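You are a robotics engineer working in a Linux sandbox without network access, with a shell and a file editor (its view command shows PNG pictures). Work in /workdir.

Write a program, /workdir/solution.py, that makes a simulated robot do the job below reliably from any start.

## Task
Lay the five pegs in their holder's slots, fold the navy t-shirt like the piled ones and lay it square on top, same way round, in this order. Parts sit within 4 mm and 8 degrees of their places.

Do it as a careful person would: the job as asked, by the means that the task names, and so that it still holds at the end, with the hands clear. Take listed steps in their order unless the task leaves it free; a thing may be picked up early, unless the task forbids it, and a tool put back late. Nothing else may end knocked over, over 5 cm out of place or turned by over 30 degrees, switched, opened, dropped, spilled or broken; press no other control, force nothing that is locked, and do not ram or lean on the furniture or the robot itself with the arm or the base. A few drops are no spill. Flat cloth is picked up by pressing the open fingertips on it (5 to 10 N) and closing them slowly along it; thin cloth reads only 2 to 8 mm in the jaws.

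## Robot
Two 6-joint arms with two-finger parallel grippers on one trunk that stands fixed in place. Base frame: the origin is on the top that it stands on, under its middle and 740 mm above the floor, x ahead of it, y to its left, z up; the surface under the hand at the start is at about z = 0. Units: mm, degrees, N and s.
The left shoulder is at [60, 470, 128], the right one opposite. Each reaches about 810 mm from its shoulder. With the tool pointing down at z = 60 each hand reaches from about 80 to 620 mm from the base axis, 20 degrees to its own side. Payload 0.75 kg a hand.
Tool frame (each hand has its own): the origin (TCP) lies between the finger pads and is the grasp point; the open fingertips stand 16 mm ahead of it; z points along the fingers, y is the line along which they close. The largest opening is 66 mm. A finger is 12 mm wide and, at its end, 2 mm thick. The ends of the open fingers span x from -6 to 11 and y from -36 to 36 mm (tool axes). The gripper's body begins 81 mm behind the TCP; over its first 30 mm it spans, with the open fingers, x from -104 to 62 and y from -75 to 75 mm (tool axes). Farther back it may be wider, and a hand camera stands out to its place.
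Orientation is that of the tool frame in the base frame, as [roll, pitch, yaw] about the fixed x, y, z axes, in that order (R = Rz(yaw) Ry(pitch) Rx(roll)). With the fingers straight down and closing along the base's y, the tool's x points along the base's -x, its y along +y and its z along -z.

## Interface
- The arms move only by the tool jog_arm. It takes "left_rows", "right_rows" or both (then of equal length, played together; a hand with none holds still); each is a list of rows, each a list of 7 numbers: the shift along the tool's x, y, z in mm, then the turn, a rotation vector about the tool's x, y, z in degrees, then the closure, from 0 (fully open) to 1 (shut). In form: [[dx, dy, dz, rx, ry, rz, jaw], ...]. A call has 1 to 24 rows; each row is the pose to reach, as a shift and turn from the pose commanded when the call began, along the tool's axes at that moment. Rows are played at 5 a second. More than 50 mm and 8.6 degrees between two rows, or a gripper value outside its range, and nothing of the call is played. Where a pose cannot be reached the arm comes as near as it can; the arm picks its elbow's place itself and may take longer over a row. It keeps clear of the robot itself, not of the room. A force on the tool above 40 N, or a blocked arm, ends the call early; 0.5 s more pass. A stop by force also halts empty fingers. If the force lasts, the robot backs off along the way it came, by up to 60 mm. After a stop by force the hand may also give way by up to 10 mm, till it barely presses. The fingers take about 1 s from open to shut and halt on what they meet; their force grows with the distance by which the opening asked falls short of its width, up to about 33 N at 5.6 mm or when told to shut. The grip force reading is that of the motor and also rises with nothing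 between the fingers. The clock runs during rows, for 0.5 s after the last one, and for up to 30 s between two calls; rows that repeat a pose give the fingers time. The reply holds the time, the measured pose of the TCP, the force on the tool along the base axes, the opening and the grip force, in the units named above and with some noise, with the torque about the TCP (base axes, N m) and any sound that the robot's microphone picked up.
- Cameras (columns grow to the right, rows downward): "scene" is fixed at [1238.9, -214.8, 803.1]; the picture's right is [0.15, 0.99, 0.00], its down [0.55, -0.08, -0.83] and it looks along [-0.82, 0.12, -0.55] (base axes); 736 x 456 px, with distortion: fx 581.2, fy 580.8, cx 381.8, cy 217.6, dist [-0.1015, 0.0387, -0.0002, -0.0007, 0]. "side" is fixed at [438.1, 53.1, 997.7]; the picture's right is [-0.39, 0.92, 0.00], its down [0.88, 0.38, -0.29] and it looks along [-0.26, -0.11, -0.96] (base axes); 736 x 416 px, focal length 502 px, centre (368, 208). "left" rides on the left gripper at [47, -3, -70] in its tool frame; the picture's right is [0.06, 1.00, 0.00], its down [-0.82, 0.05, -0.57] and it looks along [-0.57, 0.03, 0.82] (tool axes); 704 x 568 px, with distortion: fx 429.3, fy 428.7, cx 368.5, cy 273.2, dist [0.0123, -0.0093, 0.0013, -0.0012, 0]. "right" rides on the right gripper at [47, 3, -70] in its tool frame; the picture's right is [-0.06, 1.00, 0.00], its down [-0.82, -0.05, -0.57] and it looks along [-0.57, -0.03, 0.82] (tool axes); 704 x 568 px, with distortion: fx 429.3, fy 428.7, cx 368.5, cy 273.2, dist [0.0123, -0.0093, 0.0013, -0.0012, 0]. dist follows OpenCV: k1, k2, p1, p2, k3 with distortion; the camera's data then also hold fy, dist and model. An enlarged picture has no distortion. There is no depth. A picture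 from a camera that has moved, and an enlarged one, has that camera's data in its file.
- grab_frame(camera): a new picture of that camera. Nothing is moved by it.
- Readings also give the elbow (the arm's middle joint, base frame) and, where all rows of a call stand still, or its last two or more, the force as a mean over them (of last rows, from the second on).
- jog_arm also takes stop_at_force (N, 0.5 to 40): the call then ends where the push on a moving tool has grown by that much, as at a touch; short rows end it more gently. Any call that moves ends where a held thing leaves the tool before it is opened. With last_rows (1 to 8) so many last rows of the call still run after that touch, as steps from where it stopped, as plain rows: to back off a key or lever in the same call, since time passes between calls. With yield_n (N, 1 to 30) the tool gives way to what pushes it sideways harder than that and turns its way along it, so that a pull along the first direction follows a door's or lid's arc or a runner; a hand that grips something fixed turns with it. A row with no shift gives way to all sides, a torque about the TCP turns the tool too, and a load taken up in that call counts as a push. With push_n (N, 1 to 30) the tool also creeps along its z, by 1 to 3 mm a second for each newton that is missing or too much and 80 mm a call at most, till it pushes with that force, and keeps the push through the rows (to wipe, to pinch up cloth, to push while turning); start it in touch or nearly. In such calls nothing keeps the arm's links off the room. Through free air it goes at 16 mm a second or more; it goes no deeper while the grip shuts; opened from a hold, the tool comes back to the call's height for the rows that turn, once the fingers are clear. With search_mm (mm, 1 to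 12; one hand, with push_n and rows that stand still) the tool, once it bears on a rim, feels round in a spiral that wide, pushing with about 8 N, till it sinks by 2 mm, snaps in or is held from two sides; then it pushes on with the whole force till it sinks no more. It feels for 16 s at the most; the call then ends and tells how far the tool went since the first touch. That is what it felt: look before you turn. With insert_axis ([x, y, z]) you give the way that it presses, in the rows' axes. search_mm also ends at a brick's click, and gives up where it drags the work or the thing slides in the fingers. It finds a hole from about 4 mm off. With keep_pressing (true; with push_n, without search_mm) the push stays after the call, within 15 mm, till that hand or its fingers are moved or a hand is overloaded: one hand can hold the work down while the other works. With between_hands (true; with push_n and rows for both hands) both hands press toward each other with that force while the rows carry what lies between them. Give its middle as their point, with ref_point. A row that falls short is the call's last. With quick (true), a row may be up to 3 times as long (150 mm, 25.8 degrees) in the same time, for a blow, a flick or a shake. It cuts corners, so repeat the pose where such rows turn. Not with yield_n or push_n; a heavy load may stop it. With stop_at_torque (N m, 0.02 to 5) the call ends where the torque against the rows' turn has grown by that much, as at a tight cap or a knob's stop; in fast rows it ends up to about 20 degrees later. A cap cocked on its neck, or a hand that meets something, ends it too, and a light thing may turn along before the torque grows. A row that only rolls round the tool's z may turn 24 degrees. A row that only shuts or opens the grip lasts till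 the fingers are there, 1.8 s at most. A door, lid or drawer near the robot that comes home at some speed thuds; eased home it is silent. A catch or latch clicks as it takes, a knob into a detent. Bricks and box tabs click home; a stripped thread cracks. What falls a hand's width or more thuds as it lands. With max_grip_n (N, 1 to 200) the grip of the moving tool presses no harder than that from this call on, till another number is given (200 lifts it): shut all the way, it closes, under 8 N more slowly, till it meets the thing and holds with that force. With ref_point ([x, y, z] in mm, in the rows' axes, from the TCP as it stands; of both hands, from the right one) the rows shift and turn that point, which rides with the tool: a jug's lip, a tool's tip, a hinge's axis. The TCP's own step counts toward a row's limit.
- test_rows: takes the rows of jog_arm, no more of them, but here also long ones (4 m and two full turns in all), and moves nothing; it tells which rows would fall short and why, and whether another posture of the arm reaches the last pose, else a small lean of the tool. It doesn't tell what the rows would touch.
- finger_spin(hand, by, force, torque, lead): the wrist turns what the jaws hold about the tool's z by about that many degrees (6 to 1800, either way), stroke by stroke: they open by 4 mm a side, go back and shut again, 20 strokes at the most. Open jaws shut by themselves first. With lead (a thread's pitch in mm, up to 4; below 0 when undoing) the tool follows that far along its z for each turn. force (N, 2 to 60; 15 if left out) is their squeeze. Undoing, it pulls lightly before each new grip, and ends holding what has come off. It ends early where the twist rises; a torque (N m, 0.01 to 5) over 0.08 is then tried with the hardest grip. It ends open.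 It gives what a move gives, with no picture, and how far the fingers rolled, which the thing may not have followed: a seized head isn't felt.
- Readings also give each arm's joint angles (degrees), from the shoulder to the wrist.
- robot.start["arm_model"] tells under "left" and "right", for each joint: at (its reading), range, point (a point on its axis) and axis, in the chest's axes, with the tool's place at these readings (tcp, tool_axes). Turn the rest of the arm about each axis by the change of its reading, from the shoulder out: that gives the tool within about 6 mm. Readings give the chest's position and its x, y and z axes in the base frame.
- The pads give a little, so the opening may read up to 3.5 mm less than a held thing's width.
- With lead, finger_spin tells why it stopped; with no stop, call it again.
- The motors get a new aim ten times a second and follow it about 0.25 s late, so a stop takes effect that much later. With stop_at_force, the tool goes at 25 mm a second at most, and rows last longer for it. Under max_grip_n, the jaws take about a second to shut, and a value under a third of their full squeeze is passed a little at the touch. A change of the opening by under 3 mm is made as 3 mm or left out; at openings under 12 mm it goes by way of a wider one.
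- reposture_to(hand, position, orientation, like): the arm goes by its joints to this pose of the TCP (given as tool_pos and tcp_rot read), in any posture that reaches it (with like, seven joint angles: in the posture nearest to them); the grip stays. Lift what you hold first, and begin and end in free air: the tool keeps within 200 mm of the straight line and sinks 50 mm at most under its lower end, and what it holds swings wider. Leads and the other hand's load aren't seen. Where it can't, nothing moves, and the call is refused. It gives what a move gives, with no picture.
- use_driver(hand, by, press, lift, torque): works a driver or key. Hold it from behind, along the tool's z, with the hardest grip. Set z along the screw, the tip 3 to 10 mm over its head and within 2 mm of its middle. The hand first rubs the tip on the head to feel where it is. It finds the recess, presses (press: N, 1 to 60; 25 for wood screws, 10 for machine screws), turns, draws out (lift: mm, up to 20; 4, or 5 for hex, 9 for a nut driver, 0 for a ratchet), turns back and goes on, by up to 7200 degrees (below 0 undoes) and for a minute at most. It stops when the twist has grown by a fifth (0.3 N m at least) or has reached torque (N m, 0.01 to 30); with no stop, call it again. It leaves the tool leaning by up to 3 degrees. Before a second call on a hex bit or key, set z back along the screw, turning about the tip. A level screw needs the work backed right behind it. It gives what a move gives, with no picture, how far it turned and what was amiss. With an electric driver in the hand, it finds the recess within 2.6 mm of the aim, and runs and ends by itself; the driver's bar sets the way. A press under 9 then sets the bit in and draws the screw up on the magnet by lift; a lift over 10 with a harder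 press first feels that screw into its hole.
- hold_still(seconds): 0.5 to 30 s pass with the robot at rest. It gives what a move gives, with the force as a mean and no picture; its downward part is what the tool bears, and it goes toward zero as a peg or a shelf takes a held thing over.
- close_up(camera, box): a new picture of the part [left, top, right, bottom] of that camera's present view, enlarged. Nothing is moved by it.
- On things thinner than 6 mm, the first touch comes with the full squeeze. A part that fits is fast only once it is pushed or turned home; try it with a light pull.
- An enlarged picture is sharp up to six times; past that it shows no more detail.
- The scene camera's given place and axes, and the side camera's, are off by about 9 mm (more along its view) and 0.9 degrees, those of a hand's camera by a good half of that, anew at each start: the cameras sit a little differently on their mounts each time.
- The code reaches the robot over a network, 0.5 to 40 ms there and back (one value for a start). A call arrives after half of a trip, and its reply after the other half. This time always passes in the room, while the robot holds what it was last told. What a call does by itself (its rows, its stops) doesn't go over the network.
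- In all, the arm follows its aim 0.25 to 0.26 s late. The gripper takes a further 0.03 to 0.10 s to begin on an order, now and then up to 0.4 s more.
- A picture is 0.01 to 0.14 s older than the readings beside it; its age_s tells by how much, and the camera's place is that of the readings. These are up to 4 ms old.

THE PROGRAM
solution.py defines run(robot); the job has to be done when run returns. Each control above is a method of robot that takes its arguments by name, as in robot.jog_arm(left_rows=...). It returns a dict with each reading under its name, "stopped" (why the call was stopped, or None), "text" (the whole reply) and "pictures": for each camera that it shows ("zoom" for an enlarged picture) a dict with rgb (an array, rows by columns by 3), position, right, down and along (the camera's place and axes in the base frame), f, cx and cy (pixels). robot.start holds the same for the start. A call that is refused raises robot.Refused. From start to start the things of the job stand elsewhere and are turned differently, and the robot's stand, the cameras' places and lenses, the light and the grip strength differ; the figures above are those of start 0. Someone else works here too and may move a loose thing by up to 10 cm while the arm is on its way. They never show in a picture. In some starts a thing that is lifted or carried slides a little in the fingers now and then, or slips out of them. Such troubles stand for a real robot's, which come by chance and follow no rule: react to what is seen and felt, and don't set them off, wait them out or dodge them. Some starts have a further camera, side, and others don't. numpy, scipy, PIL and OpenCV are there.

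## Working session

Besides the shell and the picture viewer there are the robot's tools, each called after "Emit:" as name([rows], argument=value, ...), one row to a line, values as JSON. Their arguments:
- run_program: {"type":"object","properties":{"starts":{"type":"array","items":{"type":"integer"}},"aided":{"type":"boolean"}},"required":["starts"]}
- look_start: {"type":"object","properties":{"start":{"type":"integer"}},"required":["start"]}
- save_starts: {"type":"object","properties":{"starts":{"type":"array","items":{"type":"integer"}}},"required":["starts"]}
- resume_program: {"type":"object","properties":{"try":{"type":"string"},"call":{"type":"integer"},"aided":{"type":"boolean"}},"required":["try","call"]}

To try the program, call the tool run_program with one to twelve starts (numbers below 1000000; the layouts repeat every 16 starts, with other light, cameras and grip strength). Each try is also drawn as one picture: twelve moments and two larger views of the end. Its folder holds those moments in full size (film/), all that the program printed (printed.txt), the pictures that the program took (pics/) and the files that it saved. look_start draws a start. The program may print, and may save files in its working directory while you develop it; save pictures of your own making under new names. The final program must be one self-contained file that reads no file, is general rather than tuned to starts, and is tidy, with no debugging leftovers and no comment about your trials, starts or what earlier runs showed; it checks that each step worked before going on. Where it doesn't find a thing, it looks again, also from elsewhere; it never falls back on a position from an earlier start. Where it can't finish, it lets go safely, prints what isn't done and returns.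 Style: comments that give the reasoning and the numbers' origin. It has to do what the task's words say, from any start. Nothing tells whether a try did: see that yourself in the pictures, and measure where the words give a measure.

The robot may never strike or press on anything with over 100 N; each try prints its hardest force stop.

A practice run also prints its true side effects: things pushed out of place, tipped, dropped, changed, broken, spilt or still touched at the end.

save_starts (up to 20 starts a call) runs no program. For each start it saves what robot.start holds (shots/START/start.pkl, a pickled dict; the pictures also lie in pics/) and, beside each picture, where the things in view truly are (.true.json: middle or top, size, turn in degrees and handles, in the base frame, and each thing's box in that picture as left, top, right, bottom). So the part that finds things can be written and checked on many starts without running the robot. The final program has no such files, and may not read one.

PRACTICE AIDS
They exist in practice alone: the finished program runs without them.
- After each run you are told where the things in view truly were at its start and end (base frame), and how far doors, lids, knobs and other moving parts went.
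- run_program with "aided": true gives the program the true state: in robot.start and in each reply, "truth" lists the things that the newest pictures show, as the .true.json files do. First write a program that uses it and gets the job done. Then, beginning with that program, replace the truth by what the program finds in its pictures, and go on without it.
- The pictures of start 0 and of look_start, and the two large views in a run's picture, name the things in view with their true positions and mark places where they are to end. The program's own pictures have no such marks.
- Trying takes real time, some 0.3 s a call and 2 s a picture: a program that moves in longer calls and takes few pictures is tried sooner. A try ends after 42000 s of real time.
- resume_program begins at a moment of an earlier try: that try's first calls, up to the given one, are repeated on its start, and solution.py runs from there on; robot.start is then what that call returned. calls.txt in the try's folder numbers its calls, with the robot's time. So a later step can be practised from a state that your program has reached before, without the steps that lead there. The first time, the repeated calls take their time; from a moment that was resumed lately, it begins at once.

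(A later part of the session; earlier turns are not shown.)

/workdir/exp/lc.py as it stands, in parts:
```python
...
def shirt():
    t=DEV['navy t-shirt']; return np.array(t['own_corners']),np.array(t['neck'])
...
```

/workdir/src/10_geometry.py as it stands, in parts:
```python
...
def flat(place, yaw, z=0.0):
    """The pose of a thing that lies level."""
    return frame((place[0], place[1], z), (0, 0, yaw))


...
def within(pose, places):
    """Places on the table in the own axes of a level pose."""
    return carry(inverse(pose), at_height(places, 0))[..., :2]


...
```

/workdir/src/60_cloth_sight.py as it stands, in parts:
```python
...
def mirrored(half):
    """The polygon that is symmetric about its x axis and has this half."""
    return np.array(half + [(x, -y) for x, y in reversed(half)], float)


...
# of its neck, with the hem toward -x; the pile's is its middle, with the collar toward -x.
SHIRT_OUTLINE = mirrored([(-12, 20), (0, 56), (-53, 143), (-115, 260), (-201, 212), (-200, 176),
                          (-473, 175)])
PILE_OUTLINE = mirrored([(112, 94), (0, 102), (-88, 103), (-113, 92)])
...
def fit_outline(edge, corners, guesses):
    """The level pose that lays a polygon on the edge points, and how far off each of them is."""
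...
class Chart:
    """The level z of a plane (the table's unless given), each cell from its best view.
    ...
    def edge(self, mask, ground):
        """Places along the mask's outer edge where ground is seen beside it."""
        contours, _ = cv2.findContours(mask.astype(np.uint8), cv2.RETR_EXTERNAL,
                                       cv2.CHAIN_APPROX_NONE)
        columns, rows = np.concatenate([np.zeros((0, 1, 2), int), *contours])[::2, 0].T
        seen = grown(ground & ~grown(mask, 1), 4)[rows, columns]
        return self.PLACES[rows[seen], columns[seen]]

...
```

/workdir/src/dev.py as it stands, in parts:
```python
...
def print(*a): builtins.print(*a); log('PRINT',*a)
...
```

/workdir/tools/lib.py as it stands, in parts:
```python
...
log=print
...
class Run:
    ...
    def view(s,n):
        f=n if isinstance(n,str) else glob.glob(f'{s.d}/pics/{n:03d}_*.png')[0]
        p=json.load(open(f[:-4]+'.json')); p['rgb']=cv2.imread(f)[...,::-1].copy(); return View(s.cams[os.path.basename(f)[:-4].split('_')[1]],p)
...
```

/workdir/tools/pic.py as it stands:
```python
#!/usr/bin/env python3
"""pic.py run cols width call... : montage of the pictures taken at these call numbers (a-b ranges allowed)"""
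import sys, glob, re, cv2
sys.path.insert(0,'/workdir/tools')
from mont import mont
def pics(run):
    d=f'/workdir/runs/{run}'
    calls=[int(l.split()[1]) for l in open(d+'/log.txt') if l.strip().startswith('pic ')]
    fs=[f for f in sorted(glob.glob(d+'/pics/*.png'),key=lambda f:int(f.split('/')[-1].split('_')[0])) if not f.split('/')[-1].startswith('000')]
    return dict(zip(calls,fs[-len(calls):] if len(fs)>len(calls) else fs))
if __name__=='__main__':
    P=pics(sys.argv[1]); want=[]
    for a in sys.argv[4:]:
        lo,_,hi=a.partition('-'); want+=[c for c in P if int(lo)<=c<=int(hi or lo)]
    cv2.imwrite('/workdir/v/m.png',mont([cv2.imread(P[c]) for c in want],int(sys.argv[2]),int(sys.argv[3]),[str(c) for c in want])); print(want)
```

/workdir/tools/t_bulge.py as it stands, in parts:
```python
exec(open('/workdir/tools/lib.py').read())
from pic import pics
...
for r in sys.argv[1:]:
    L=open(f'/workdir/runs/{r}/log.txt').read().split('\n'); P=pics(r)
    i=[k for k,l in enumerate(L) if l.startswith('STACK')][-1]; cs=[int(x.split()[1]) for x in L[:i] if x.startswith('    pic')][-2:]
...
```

```bash
cd /workdir && for r in 057_start14 062_start12 062_start13 064_start16 064_start18 064_start19; do echo == $r; awk '/slide pile/{p=1; print; next} /slide holder|corner|CHECK|slot|DONE/{p=0} p&&/stroke/{print; k=0; next} p&&/t=/{k++; if(k>=2&&k<=7) buf[k]=$0; if($0~/ l tip/ && $0 !~ /tip=\[ *[-0-9.]+ +[-0-9.]+ +(1[0-9][0-9]|[2-9][0-9][0-9]|[5-9][0-9])\./) print}' runs/$r/log.txt | sed 's/  */ /g; s/w=[0-9]* //; s/stopped in.*hand): //' | cut -c1-135; done
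```

```text
== 057_start14
 slide pile [299.4 551.1] 21.6 352 TRUE (294,552,22) (281,553,20)
 stroke 3 [325.2 289.8] -10
 t=692.1 #418 n=2 l tip=[266.2 685.6 11.1] miss=[ 2.4 -0.8 1.1] F=[0.4 1. 0.8] w=66.0
 t=696.7 #419 n=20 l tip=[371.1 405.5 18.2] miss=[10.2 13.5 8.2] F=[-1.8 10.8 17.7] w=66.0
 slide pile [344. 296.8] -3.3 31 TRUE (339,298,-1) (331,310,-3)
 stroke 3 [341.6 268.9] -7
 t=709.0 #424 n=2 l tip=[368.4 434.3 10. ] miss=[-0.2 -0.3 -0. ] F=[ 0.4 -0.4 1.8] w=66.0
 t=710.2 #425 n=3 l tip=[372.7 376. 12.3] miss=[2.1 2.7 2.3] F=[-4.4 2.2 3.3] w=66.0
 slide pile [346.3 265. ] -3.9 3 TRUE (342,267,-2) (334,278,-5)
 slide pile [347.5 265.5] -3.7 290 TRUE (342,267,-2) (334,278,-5)
 stroke 1 [343.8 363.3] 8
 t=764.9 #454 n=2 l tip=[353.1 126.4 5.5] miss=[-1.9 0.7 -4.5] F=[ 0.7 -0.2 1.1] w=66.0
 t=767.0 #455 n=8 l tip=[371.9 258.4 5.5] miss=[-3.3 -1.3 -4.5] F=[ 3.3 -4.3 -0.8] w=66.0
 slide pile [347.8 363.2] 4.3 193 TRUE (342,364,6) (329,364,3)
 stroke 1 [334.2 446. ] 14
 t=779.9 #460 n=2 l tip=[372.7 226.9 7.4] miss=[-2.1 1.1 -2.6] F=[ 0.7 -1.3 0.8] w=66.0
 t=781.8 #461 n=7 l tip=[376. 345.2 7.3] miss=[-0.9 -1.2 -2.7] F=[ 3.4 -3.1 -2.1] w=66.0
 slide pile [337.1 446.2] 10.4 110 TRUE (332,447,12) (319,442,9)
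 stroke 1 [304.2 552.9] 24
 t=794.6 #466 n=2 l tip=[374.6 312.6 8.4] miss=[-4. 0.1 -1.6] F=[-0.6 0.8 1. ] w=66.0
 t=797.0 #467 n=9 l tip=[362.8 460.9 8.7] miss=[ 0.1 -0.9 -1.3] F=[ 4.3 -2.3 -0.9] w=66.0
 slide pile [303.5 552.9] 20.4 1 TRUE (302,554,22) (290,550,19)
== 062_start12
 slide pile [352.5 583.9] -20.3 248 TRUE (337,583,-19) (330,593,-21)
 stroke 3 [293.2 241. ] 1
 t=684.5 #438 n=2 l tip=[393. 717.2 11.7] miss=[0.2 0. 1.7] F=[0.6 0.7 1.4] w=65.9
 t=689.4 #439 n=24 l tip=[306.2 451.4 21.6] miss=[19.5 75.3 11.6] F=[-2.6 -0.9 0.5] w=65.9 !! the force on the tool passed its limit at
 slide pile [324.1 342.3] 5.5 85 TRUE (314,336,9) (301,349,7)
 stroke 3 [323. 286.4] -8
 t=703.4 #446 n=2 l tip=[345.2 485.2 11.2] miss=[1.3 1.4 1.2] F=[ 1. -0.2 1.4] w=65.9
 t=704.9 #447 n=5 l tip=[378.2 396.9 15.4] miss=[7.5 9.1 5.4] F=[-3.7 5.7 8.3] w=65.9
 slide pile [329.5 286.8] -5.1 10 TRUE (319,282,-2) (313,302,-4)
 slide pile [327.6 287.9] -4.8 295 TRUE (319,282,-2) (313,302,-4)
 stroke 1 [327.1 371.8] 5
 t=754.7 #476 n=2 l tip=[329.2 151.3 5.8] miss=[-3.4 3.3 -4.2] F=[ 1.5 -0.2 1.1] w=63.7
 t=755.4 #477 n=1 l tip=[330.9 148.2 9.9] miss=[-1.7 0.2 -0.1] F=[-2.4 4.3 0.5] w=63.7
 t=757.3 #478 n=7 l tip=[350.9 265.9 5.8] miss=[-2.8 -0.9 -4.2] F=[ 3.2 -4.7 -0.4] w=63.7
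 slide pile [330.3 375.3] 0.2 209 TRUE (322,370,3) (311,372,1)
 stroke 1 [347. 556.3] -11
 t=769.9 #483 n=2 l tip=[321.7 236.2 8.9] miss=[-0.7 -0.1 -1.1] F=[ 0.4 -0.2 1.7] w=63.7
 t=773.2 #484 n=14 l tip=[319.2 450.9 8.1] miss=[ 0.3 -1.9 -1.9] F=[ 1.4 -2.2 -1.9] w=63.7
 slide pile [349.3 560.2] -16.0 22 TRUE (336,554,-13) (327,564,-15)
 stroke 1 [357.8 586.8] -19
 t=785.7 #489 n=2 l tip=[293. 432.6 9.2] miss=[-2. 1.5 -0.8] F=[0.1 0.1 1. ] w=63.7
 t=786.8 #490 n=3 l tip=[304.8 491.8 8.8] miss=[-1.8 0.4 -1.2] F=[ 3.4 -2.4 -0.8] w=63.7
 slide pile [359.9 593. ] -24.6 11 TRUE (345,587,-22) (337,591,-24)
== 062_start13
 slide pile [352.7 343.5] 11.6 83 TRUE (351,345,14) (337,344,11)
 stroke 1 [343.6 412.8] 3
 t=293.6 #194 n=2 l tip=[363. 205.3 10.1] miss=[-1.3 1.3 0.1] F=[ 1. -1. 0.6] w=65.9
 t=295.4 #195 n=6 l tip=[331.5 305.3 8.6] miss=[-1.5 0.2 -1.4] F=[ 3.3 -3.2 -1.7] w=65.9
 slide pile [349.9 412.1] -0.3 -8 TRUE (347,414,1) (336,416,0)
 slide pile [349.6 411.7] -0.3 141 TRUE (347,414,1) (336,416,0)
 stroke 3 [332.3 287.3] -15
 t=612.3 #374 n=2 l tip=[366.3 549.8 9.2] miss=[-0.9 -0.8 -0.8] F=[0.7 0. 2.1] w=65.9
 t=614.8 #375 n=10 l tip=[384.3 395. 14.2] miss=[7.4 9.1 4.2] F=[-1. 5.7 9.6] w=65.9
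 slide pile [348.6 293. ] -9.9 12 TRUE (346,295,-8) (337,310,-9)
 slide pile [348. 293.5] -9.8 68 TRUE (346,295,-8) (337,310,-9)
 stroke 1 [349.4 349.3] 7
 t=663.8 #404 n=2 l tip=[362.5 149.8 7.2] miss=[-2.9 0.4 -2.8] F=[-0.6 -0.4 1.1] w=63.7
 t=664.5 #405 n=1 l tip=[363.7 148.5 7.2] miss=[-1.7 -1. -2.8] F=[-0.4 0.7 -1.9] w=63.7
 t=665.3 #406 n=1 l tip=[364.6 149.2 8.1] miss=[-0.8 -0.3 -1.9] F=[ 1.4 -2.2 -2. ] w=63.7
 t=666.8 #407 n=5 l tip=[403.8 248.6 7.9] miss=[ 0. 0.4 -2.1] F=[ 3.5 -5.3 -1.5] w=63.7
 slide pile [349.9 345.8] 2.9 21 TRUE (348,348,5) (333,349,3)
 stroke 1 [348.8 359.8] 6
 t=679.4 #412 n=2 l tip=[390. 208.4 9.6] miss=[-0.3 -0.3 -0.4] F=[ 1.6 -0.8 0.6] w=63.7
 t=680.3 #413 n=2 l tip=[392.8 255.6 6.4] miss=[-0.9 -1.5 -3.6] F=[ 3.6 -4. -1.4] w=63.7
 slide pile [348.3 354.5] 3.1 21 TRUE (348,357,5) (332,357,3)
 stroke 3 [349.6 340.5] 7
 t=693.2 #418 n=2 l tip=[300.1 492.1 8.5] miss=[ 1.1 1.1 -1.5] F=[0.5 0.4 2.3] w=63.7
 t=694.1 #419 n=2 l tip=[296.7 443.6 10.3] miss=[2.2 2.3 0.3] F=[1. 4.4 2.5] w=64.1
 slide pile [351.7 341.7] 9.6 2 TRUE (351,344,12) (337,340,10)
== 064_start16
== 064_start18
 slide pile [304.6 592. ] 14.4 350 TRUE (303,590,16) (290,588,13)
 stroke 3 [331.1 272.6] -5
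 t=677.4 #397 n=2 l tip=[278.8 727.2 8.2] miss=[ 0.7 -1.5 -2.8] F=[1.5 0.9 1.9] w=65.9
 t=678.2 #398 n=1 l tip=[278.1 727.6 9.3] miss=[ 0. -1. -1.7] F=[-0.9 -1. -2. ] w=65.9
 t=691.2 #399 n=24 l tip=[349.8 455.8 17. ] miss=[ 1.1 77.4 6. ] F=[-0.2 -0.7 1. ] w=65.9 !! the force on the tool changed by as much a
 slide pile [348.4 342.7] 5.6 97 TRUE (347,340,6) (336,343,5)
 stroke 3 [345.7 287. ] -11
 t=703.3 #404 n=2 l tip=[378.5 485.7 14.1] miss=[2.3 0.6 3.1] F=[ 0.5 -0.3 2.2] w=65.9
 t=704.1 #405 n=1 l tip=[377.1 486.2 12.2] miss=[0.9 1. 1.2] F=[1. 0.2 1. ] w=65.9
 t=709.1 #406 n=5 l tip=[411.3 390.6 16.8] miss=[4. 6.8 5.8] F=[-4.1 2.3 4.4] w=65.9
 slide pile [355.5 290.7] -6.8 22 TRUE (354,288,-5) (348,302,-7)
 stroke 1 [357.7 304.5] -11
 t=721.7 #411 n=2 l tip=[298.7 159.7 11.9] miss=[1.1 2. 0.9] F=[-0.3 -1.6 1.6] w=65.9
 t=724.3 #412 n=2 l tip=[299.2 210. 10.3] miss=[ 3. 2.5 -0.7] F=[ 2.3 -4.6 -1.7] w=65.9
 slide pile [357.7 305.1] -15.5 12 TRUE (356,304,-15) (348,314,-15)
 stroke 3 [354. 291.7] -15
 t=736.8 #417 n=2 l tip=[394.2 439. 12.5] miss=[-0.6 -0.1 1.5] F=[1. 0.1 2.7] w=65.9
 t=739.3 #418 n=2 l tip=[384.9 398.9 13.4] miss=[2.4 4.1 2.4] F=[4.5 2.5 1.2] w=65.9
 slide pile [357.2 294.2] -14.2 6 TRUE (355,293,-13) (347,304,-14)
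 slide pile [355.9 295. ] -14.0 302 TRUE (355,293,-13) (347,304,-14)
 stroke 1 [353.4 419.5] 16
 t=790.0 #447 n=2 l tip=[352.3 155.1 5.4] miss=[-2.4 3. -5.6] F=[0.8 0.5 1.3] w=65.9
 t=790.8 #448 n=1 l tip=[353.3 154. 8.1] miss=[-1.5 1.9 -2.9] F=[-0.1 2.2 -1.6] w=65.9
 t=791.5 #449 n=1 l tip=[354. 152.6 8.1] miss=[-0.7 0.5 -2.9] F=[ 0.5 -1.7 -1.2] w=65.9
 t=799.8 #450 n=10 l tip=[412.7 323.9 7.8] miss=[-2.7 -2.2 -3.2] F=[ 4.5 -3.4 -1.9] w=65.9
 slide pile [353.5 415.8] 12.4 179 TRUE (353,413,13) (340,409,12)
 stroke 1 [314.3 593.5] 12
 t=812.8 #455 n=2 l tip=[382.5 279.8 9.8] miss=[-0.9 -0.2 -1.2] F=[ 0.9 -0.8 1.7] w=65.9
 t=821.9 #456 n=14 l tip=[338.7 486.5 12.2] miss=[ 1.4 -2.5 1.2] F=[ 3.7 -3.4 0.8] w=65.9
 slide pile [319.1 591.4] 6.4 21 TRUE (316,588,8) (302,582,7)
 stroke 2 [305.2 589.4] 11
 t=833.7 #461 n=2 l tip=[468.9 649.2 11.9] miss=[ 1.4 -0.8 0.9] F=[1.6 0.6 1.6] w=65.9
 t=836.3 #462 n=2 l tip=[418.6 652.9 8.6] miss=[ 1.1 0.2 -2.4] F=[ 7.1 3.1 -1.2] w=65.9
 slide pile [309.7 591.2] 7.8 15 TRUE (307,587,9) (293,581,8)
== 064_start19
 slide pile [310.4 543.5] -8.8 224 TRUE (309,539,-7) (301,554,-10)
 stroke 3 [306.7 501.7] -1
 t=619.5 #372 n=2 l tip=[305.9 684.6 11.9] miss=[-1. -0.1 0.9] F=[0.5 0.2 1.7] w=65.8
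 t=623.2 #373 n=4 l tip=[283. 613.8 14. ] miss=[-1.1 4.6 3. ] F=[2.4 4.5 1.9] w=65.5
 slide pile [313.1 503.8] 2.3 216 TRUE (313,500,3) (301,505,0)
 stroke 3 [313. 475.8] -3
 t=635.9 #378 n=2 l tip=[330.7 643.8 11.3] miss=[-1.7 0.1 0.3] F=[ 1.7 -0.2 2.1] w=65.8
 t=639.0 #379 n=3 l tip=[339.4 587.7 14.3] miss=[-3.7 6.2 3.3] F=[2. 4.3 0.7] w=65.8
 slide pile [317.1 479.3] 0.2 189 TRUE (317,476,2) (307,483,-1)
 stroke 3 [317.6 269.3] 0
 t=652.0 #384 n=2 l tip=[315.1 620.4 9.8] miss=[-1.6 2.1 -1.2] F=[-0.6 0.8 1.9] w=65.8
 t=662.2 #385 n=16 l tip=[325. 388.2 18.4] miss=[ 7.6 11.9 7.4] F=[-2. 8.4 12.7] w=65.8
 slide pile [340.2 279.2] 8.0 49 TRUE (343,275,11) (329,281,9)
 stroke 2 [284.5 273. ] 5
 t=677.7 #391 n=2 l tip=[492. 294. 7.2] miss=[-1.8 1.5 -3.8] F=[ 0.9 -0.1 1.7] w=65.8
 t=678.4 #392 n=1 l tip=[490. 294.4 6.6] miss=[-3.9 1.9 -4.4] F=[-6.4 1.5 0.4] w=65.8
 t=679.1 #393 n=1 l tip=[492.5 292.8 9.2] miss=[-1.3 0.3 -1.8] F=[-7.4 1.8 -0.5] w=65.8
 t=683.3 #394 n=5 l tip=[411.3 278.5 16. ] miss=[4.5 3.8 5. ] F=[ 7.6 -1.3 1.6] w=65.8
 slide pile [291.6 274.5] 7.9 19 TRUE (292,264,10) (287,272,8)
 stroke 3 [293.3 260.6] 6
 t=693.9 #399 n=2 l tip=[289.9 417.1 11.2] miss=[0.9 2.5 0.2] F=[1.2 1.4 1. ] w=65.8
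 t=696.5 #400 n=2 l tip=[300.8 371.8 13.9] miss=[2.5 3. 2.9] F=[-4.7 4.1 6.8] w=65.8
 slide pile [297.9 260.5] 7.1 5 TRUE (298,250,10) (294,258,8)
 slide pile [297.8 260.9] 6.8 157 TRUE (298,250,10) (294,258,8)
 stroke 1 [334. 450.4] -28
 t=785.7 #451 n=2 l tip=[291.7 114.9 17.5] miss=[ 2.2 -5. 6.5] F=[ 0.4 -0.8 1.8] w=65.5
 t=786.4 #452 n=1 l tip=[290.2 118.1 13.3] miss=[ 0.7 -1.8 2.3] F=[ 0.7 -0.1 0.5] w=65.5
 t=787.2 #453 n=1 l tip=[290. 118.7 13.2] miss=[ 0.5 -1.3 2.2] F=[-0.3 -0.7 1.5] w=65.5
 t=796.0 #454 n=15 l tip=[256. 289.7 25.6] miss=[ -5.1 -78.5 14.6] F=[-1.8 4. 0.1] w=65.5 !! the force on the tool changed by as much a
 slide pile [318.1 380.5] -25.1 65 TRUE (320,382,-25) (308,355,-14)
 stroke 1 [345.5 444.9] -21
 t=808.6 #459 n=2 l tip=[266.8 249.7 22. ] miss=[ 0.2 -1.4 11. ] F=[ 0.6 -0.3 1.8] w=65.5 !! the force on the tool changed by as much a
 t=813.4 #460 n=6 l tip=[312.5 327.3 23.7] miss=[ -2.5 -14.7 12.7] F=[ -3. -11.4 17.1] w=65.8
 slide pile [349.8 451.4] -20.0 -12 TRUE (353,460,-19) (345,435,-10)
 slide pile [350.9 453.7] -20.4 97 TRUE (353,460,-19) (345,435,-10)
 stroke 1 [369.5 535.4] -5
 t=978.7 #548 n=2 l tip=[323.4 318.9 18.6] miss=[-2.4 4.2 7.6] F=[ 1.1 -0.6 2.2] w=65.8 !! the force on the tool changed by as much as 
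 t=984.5 #549 n=7 l tip=[386.9 411.7 19. ] miss=[ 2.4 -14.8 8. ] F=[-5.7 -7.5 15.7] w=66.1
 slide pile [392.4 540.8] -11.5 78 TRUE (395,548,-11) (391,520,-2)
 stroke 2 [309.5 553.9] -6
 t=996.4 #554 n=2 l tip=[542.9 517.4 7.5] miss=[-2.1 -0.8 -3.5] F=[2.5 0.7 0.2] w=66.1
 t=997.3 #555 n=1 l tip=[544.6 518.1 10.7] miss=[-0.4 -0.1 -0.3] F=[-2.9 -0.1 0.7] w=66.1
 t=1002.7 #556 n=7 l tip=[435.3 544.6 21.7] miss=[ 3.7 -3.8 10.7] F=[ 7.1 -0.8 5.9] w=66.1
 slide pile [314. 555.2] -5.8 10 TRUE (311,559,-7) (322,529,0)
```

```bash
cd /workdir && cat > tools/t_outline.py <<'E'
exec(open('/workdir/tools/lib.py').read())
from pic import pics
which=sys.argv[1]
def folded(length,w=104): return mirrored([(-10, 20), (0, 56), (-25, w), (-length, w - length / 25)])
O={'spread':SHIRT_OUTLINE,'sides':folded(473),'half':folded(228)}[which]; k={'spread':0,'sides':1,'half':2}[which]
cols=[(0,0,255),(0,160,0),(255,0,0),(0,160,220),(200,0,200),(0,0,0),(160,160,0),(120,120,120)]
im=np.full((1100,1200,3),255,'u1'); px=lambda p:(int(600+2*p[1]),int(1040+2*p[0])); D={}
for c,r in zip(cols,sys.argv[2:]):
    L=open(f'/workdir/runs/{r}/log.txt').read().split('\n'); P=pics(r)
    i0=[j for j,l in enumerate(L) if l.startswith('DRAWN')][-1]; i=[j for j,l in enumerate(L) if l.startswith('CHECK') and j>i0][k]
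    cs=[int(x.split()[1]) for x in L[:i] if x.startswith('    pic')][-3:]
    st=sorted(glob.glob(f'/workdir/runs/{r}/spread*.pkl'))[-1]; R=Run(r,os.path.basename(st)[:-4])
    ch=Chart([R.view(P[c_]) for c_ in cs],6 if k else 4); e=ch.edge(ch.shirt,ch.known)
    f,m=fit_outline(e,O,[flat((565,0),0)]); e=within(f,e); D[r]=e
    print(r,np.percentile(m,[50,80,90,97,100]),'area',ch.shirt.sum()*4//100,'size',np.ptp(e,axis=0),L[i].split(']')[-1])
    for p in e: cv2.circle(im,px(p),2,c,-1)
    cv2.putText(im,r,(10,30+25*list(D).index(r)),0,.7,c,2)
cv2.polylines(im,[np.array([px(p) for p in O])],True,(0,0,0),1); cv2.imwrite('/workdir/v/m.png',im); pickle.dump(D,open(f'/tmp/edges_{which}.pkl','wb'))
E
python3 tools/t_outline.py spread 057_start14 062_start12 062_start13 064_start16 064_start18 064_start19
```

```text
Traceback (most recent call last):
  File "/workdir/tools/t_outline.py", line 10, in <module>
    i0=[j for j,l in enumerate(L) if l.startswith('DRAWN')][-1]; i=[j for j,l in enumerate(L) if l.startswith('CHECK') and j>i0][k]
       ~~~~~~~~~~~~~~~~~~~~~~~~~~~~~~~~~~~~~~~~~~~~~~~~~~~~^^^^
IndexError: list index out of range
```

View /workdir/v/m.png

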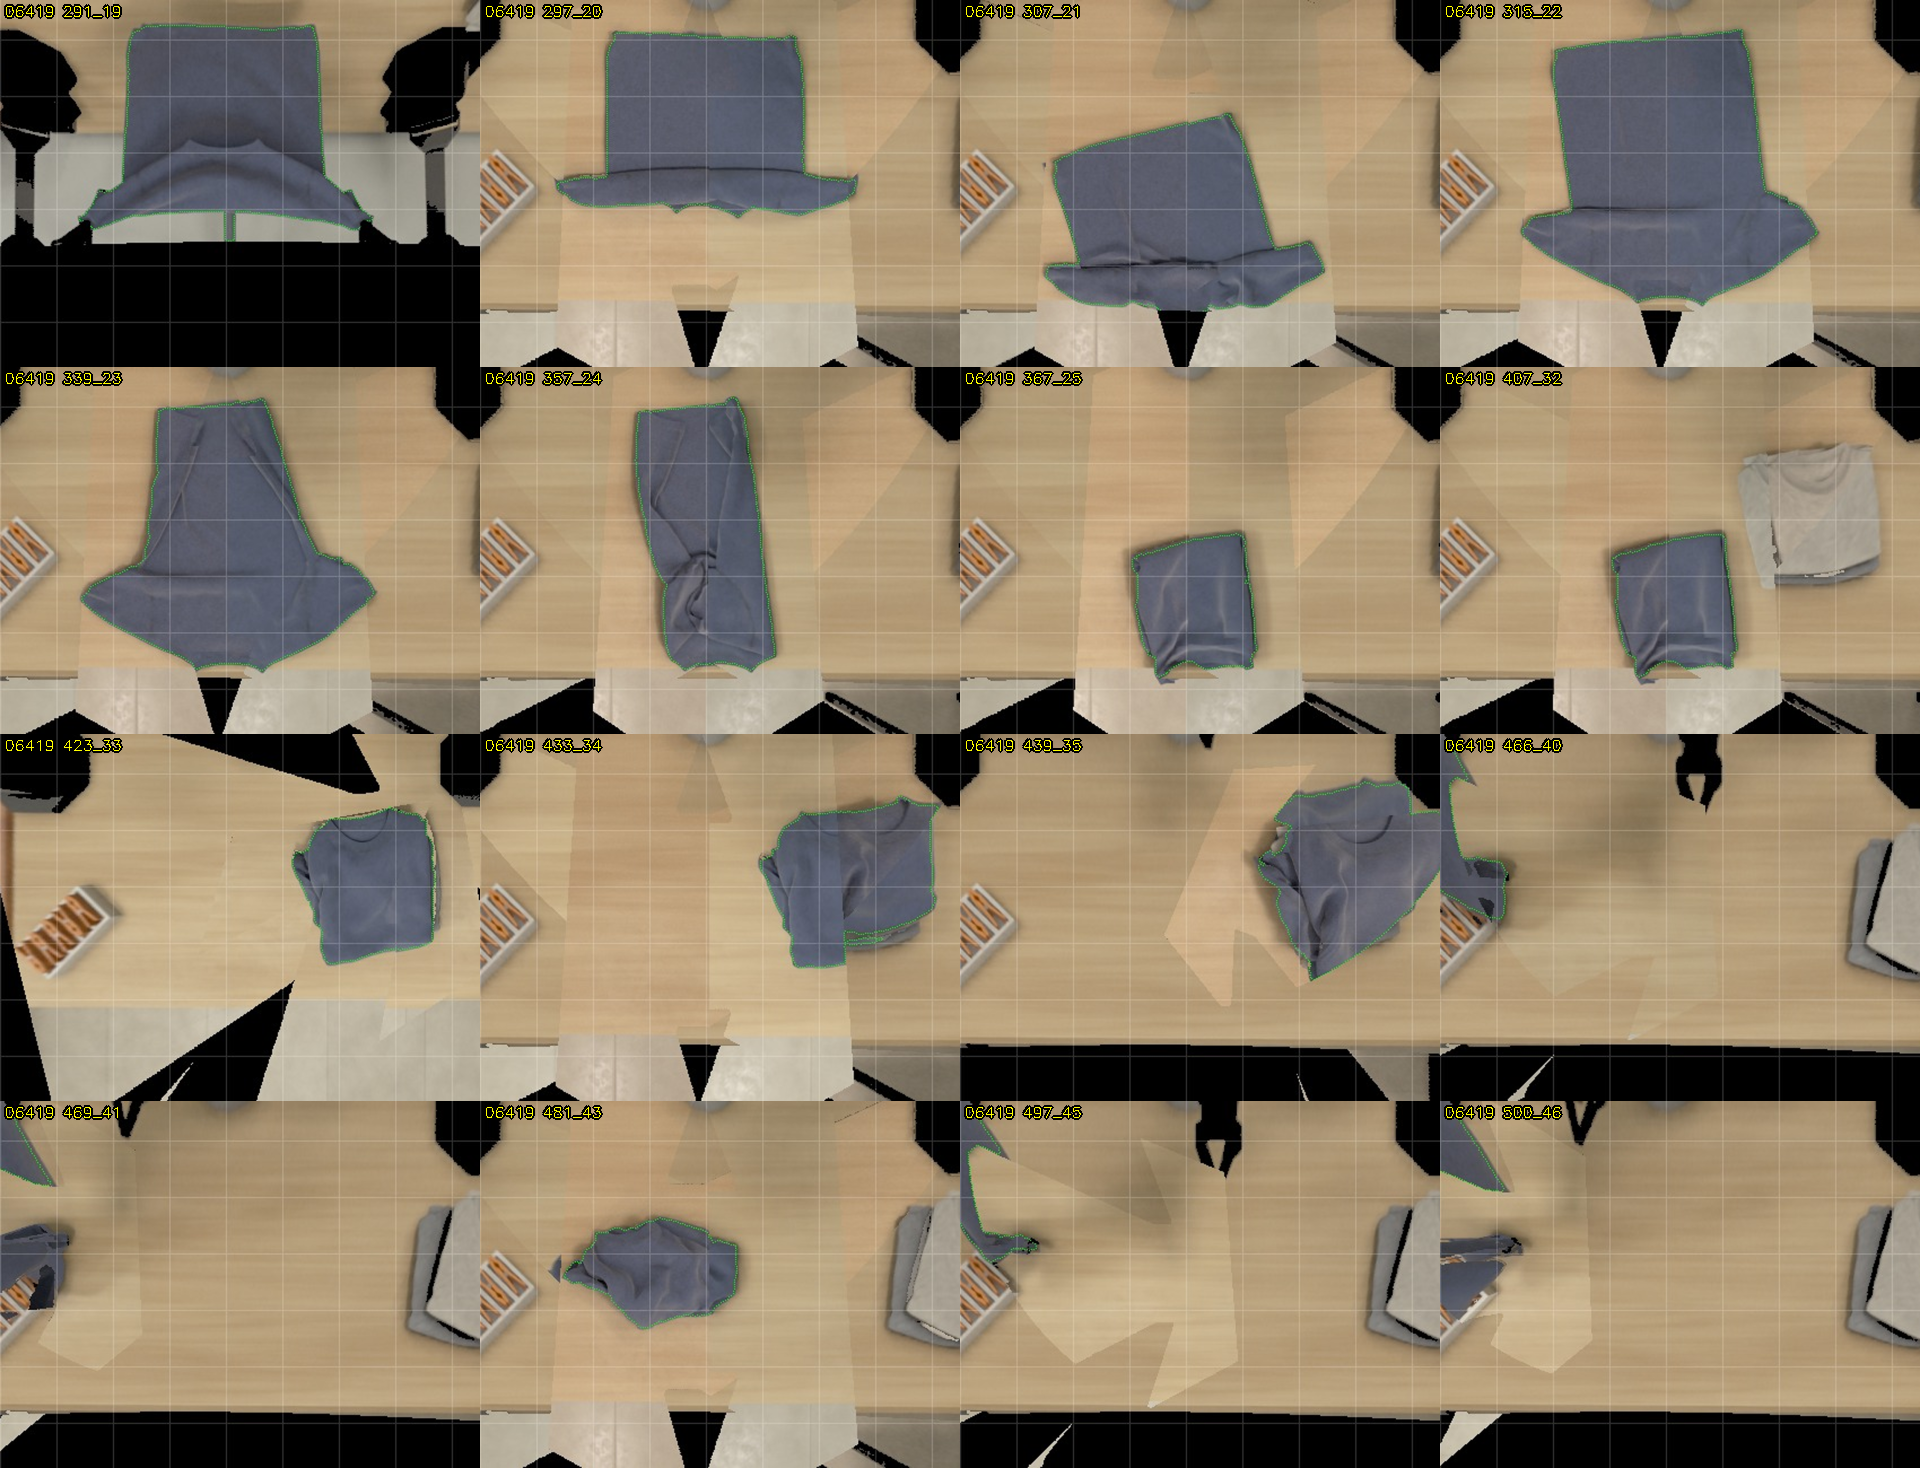

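```bash
cd /workdir && sed -i "s/i0=\[j for j,l in enumerate(L) if l.startswith('DRAWN')\]\[-1\]/i0=[j for j,l in enumerate(L) if l.startswith('LAID')][-1]/" tools/t_outline.py; grep -c "^LAID\|^DRAWN" runs/05[7-9]*/log.txt runs/06*/log.txt; python3 tools/t_outline.py spread 062_start12 062_start13 064_start16 064_start18 064_start19
```

```text
runs/057_start14/log.txt:2
runs/057_start15/log.txt:3
runs/058_start14/log.txt:1
runs/059_start14/log.txt:0
runs/060_start14/log.txt:0
runs/061_start14/log.txt:2
runs/062_start12/log.txt:2
runs/062_start13/log.txt:2
runs/063_start12/log.txt:0
runs/064_start16/log.txt:2
runs/064_start17/log.txt:0
runs/064_start18/log.txt:2
runs/064_start19/log.txt:2
062_start12 [ 4.4 10.  12.  15.3 18.8] area 1771 size [476.9 518.2]  0.98 top 22.0
062_start13 [ 3.8 11.2 13.1 16.5 19. ] area 1810 size [487.8 532.1]  1.0 top 16.0
064_start16 [ 2.3  8.  10.1 12.6 14.4] area 1783 size [488.8 528.1]  0.99 top 19.0
064_start18 [ 3.1  8.5 11.5 13.8 16.2] area 1776 size [490.2 524.7]  0.98 top 19.0
064_start19 [ 4.5 12.4 15.1 19.  23.4] area 1676 size [479.3 518.6]  0.93 top 25.0
```

View /workdir/v/m.png

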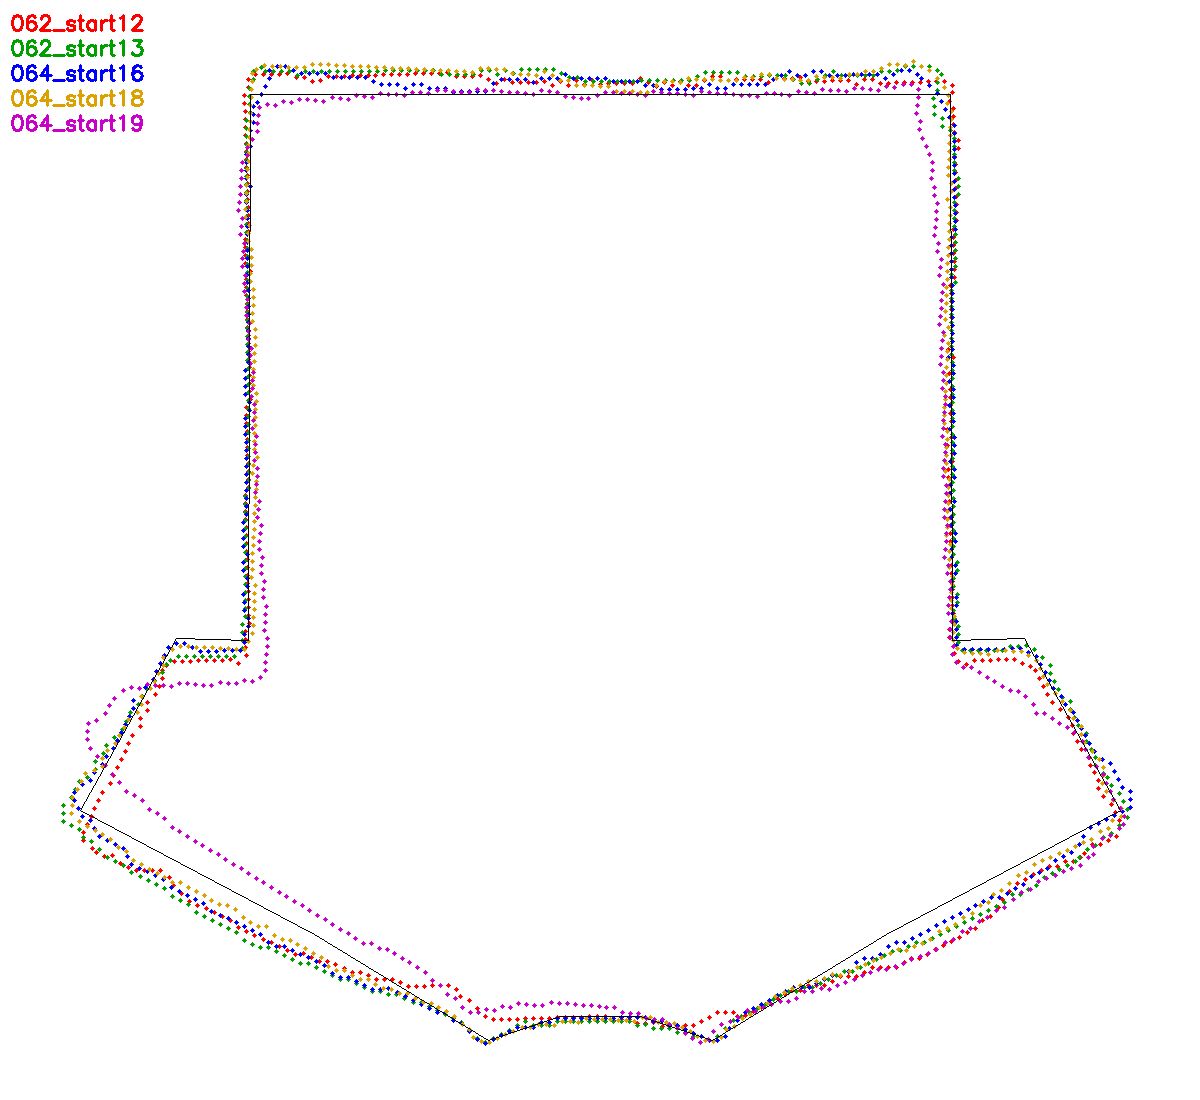

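```bash
cd /workdir && python3 - <<'E'
p='src/60_cloth_sight.py'; s=open(p).read()
s=s.replace('''SHIRT_OUTLINE = mirrored([(-12, 20), (0, 56), (-53, 143), (-115, 260), (-201, 212), (-200, 176),
                          (-473, 175)])''','''SHIRT_OUTLINE = mirrored([(-11, 20), (0, 56), (-24, 100), (-52, 165), (-113, 263), (-194, 215),
                          (-194, 176), (-483, 175)])''')
open(p,'w').write(s)
E
R="062_start12 062_start13 064_start16 064_start18 064_start19"; python3 tools/t_outline.py spread $R; python3 tools/t_outline.py sides $R; cp v/m.png v/a.png; python3 tools/t_outline.py half $R; python3 -c "
import cv2,numpy as np
a=cv2.imread('/workdir/v/a.png');b=cv2.imread('/workdir/v/m.png'); cv2.imwrite('/workdir/v/m.png',np.hstack([a[:,:900],b[:,300:900]]))"
```

```text
062_start12 [ 1.6  3.6  5.6 10.5 17.4] area 1771 size [476.7 518.2]  0.98 top 22.0
062_start13 [1.8 3.8 5.3 7.4 8.5] area 1810 size [487.4 532.1]  1.0 top 16.0
064_start16 [1.7 3.2 4.5 6.5 8. ] area 1783 size [489.  528.1]  0.99 top 19.0
064_start18 [1.7 2.9 3.5 4.8 9.4] area 1776 size [490.6 524.7]  0.98 top 19.0
064_start19 [ 3.9 11.1 20.4 27.6 29.4] area 1676 size [478.4 518.2]  0.93 top 25.0
062_start12 [ 2.2  5.1  6.6  9.4 10.9] area 860 size [480.9 204.5]  0.5 top 36.0
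062_start13 [1.4 3.3 5.3 8.2 9.9] area 880 size [487.9 204.1]  0.5 top 35.0
064_start16 [2.1 3.7 5.1 6.1 7.9] area 889 size [475.4 206.1]  0.51 top 37.0
064_start18 [ 3.3  5.3  6.3  7.7 11.6] area 854 size [487.3 200.6]  0.5 top 38.0
064_start19 [ 6.  10.7 13.6 16.  19.8] area 894 size [482.4 206.5]  0.51 top 35.0
062_start12 [ 2.5  7.3 10.  11.1 12.5] area 456 size [242.9 205.4]  0.27 top 40.0
062_start13 [ 1.8  4.5  6.9  8.3 14.2] area 451 size [241.4 208.4]  0.26 top 42.0
064_start16 [10.5 17.7 24.2 40.2 45.6] area 538 size [291.8 218.1]  0.31 top 48.0
064_start18 [ 3.6  6.5  7.8  9.8 13.5] area 451 size [243.  200.8]  0.27 top 44.0
064_start19 [ 3.4  7.8 10.1 13.8 16.6] area 439 size [239.  207.4]  0.27 top 46.0
```

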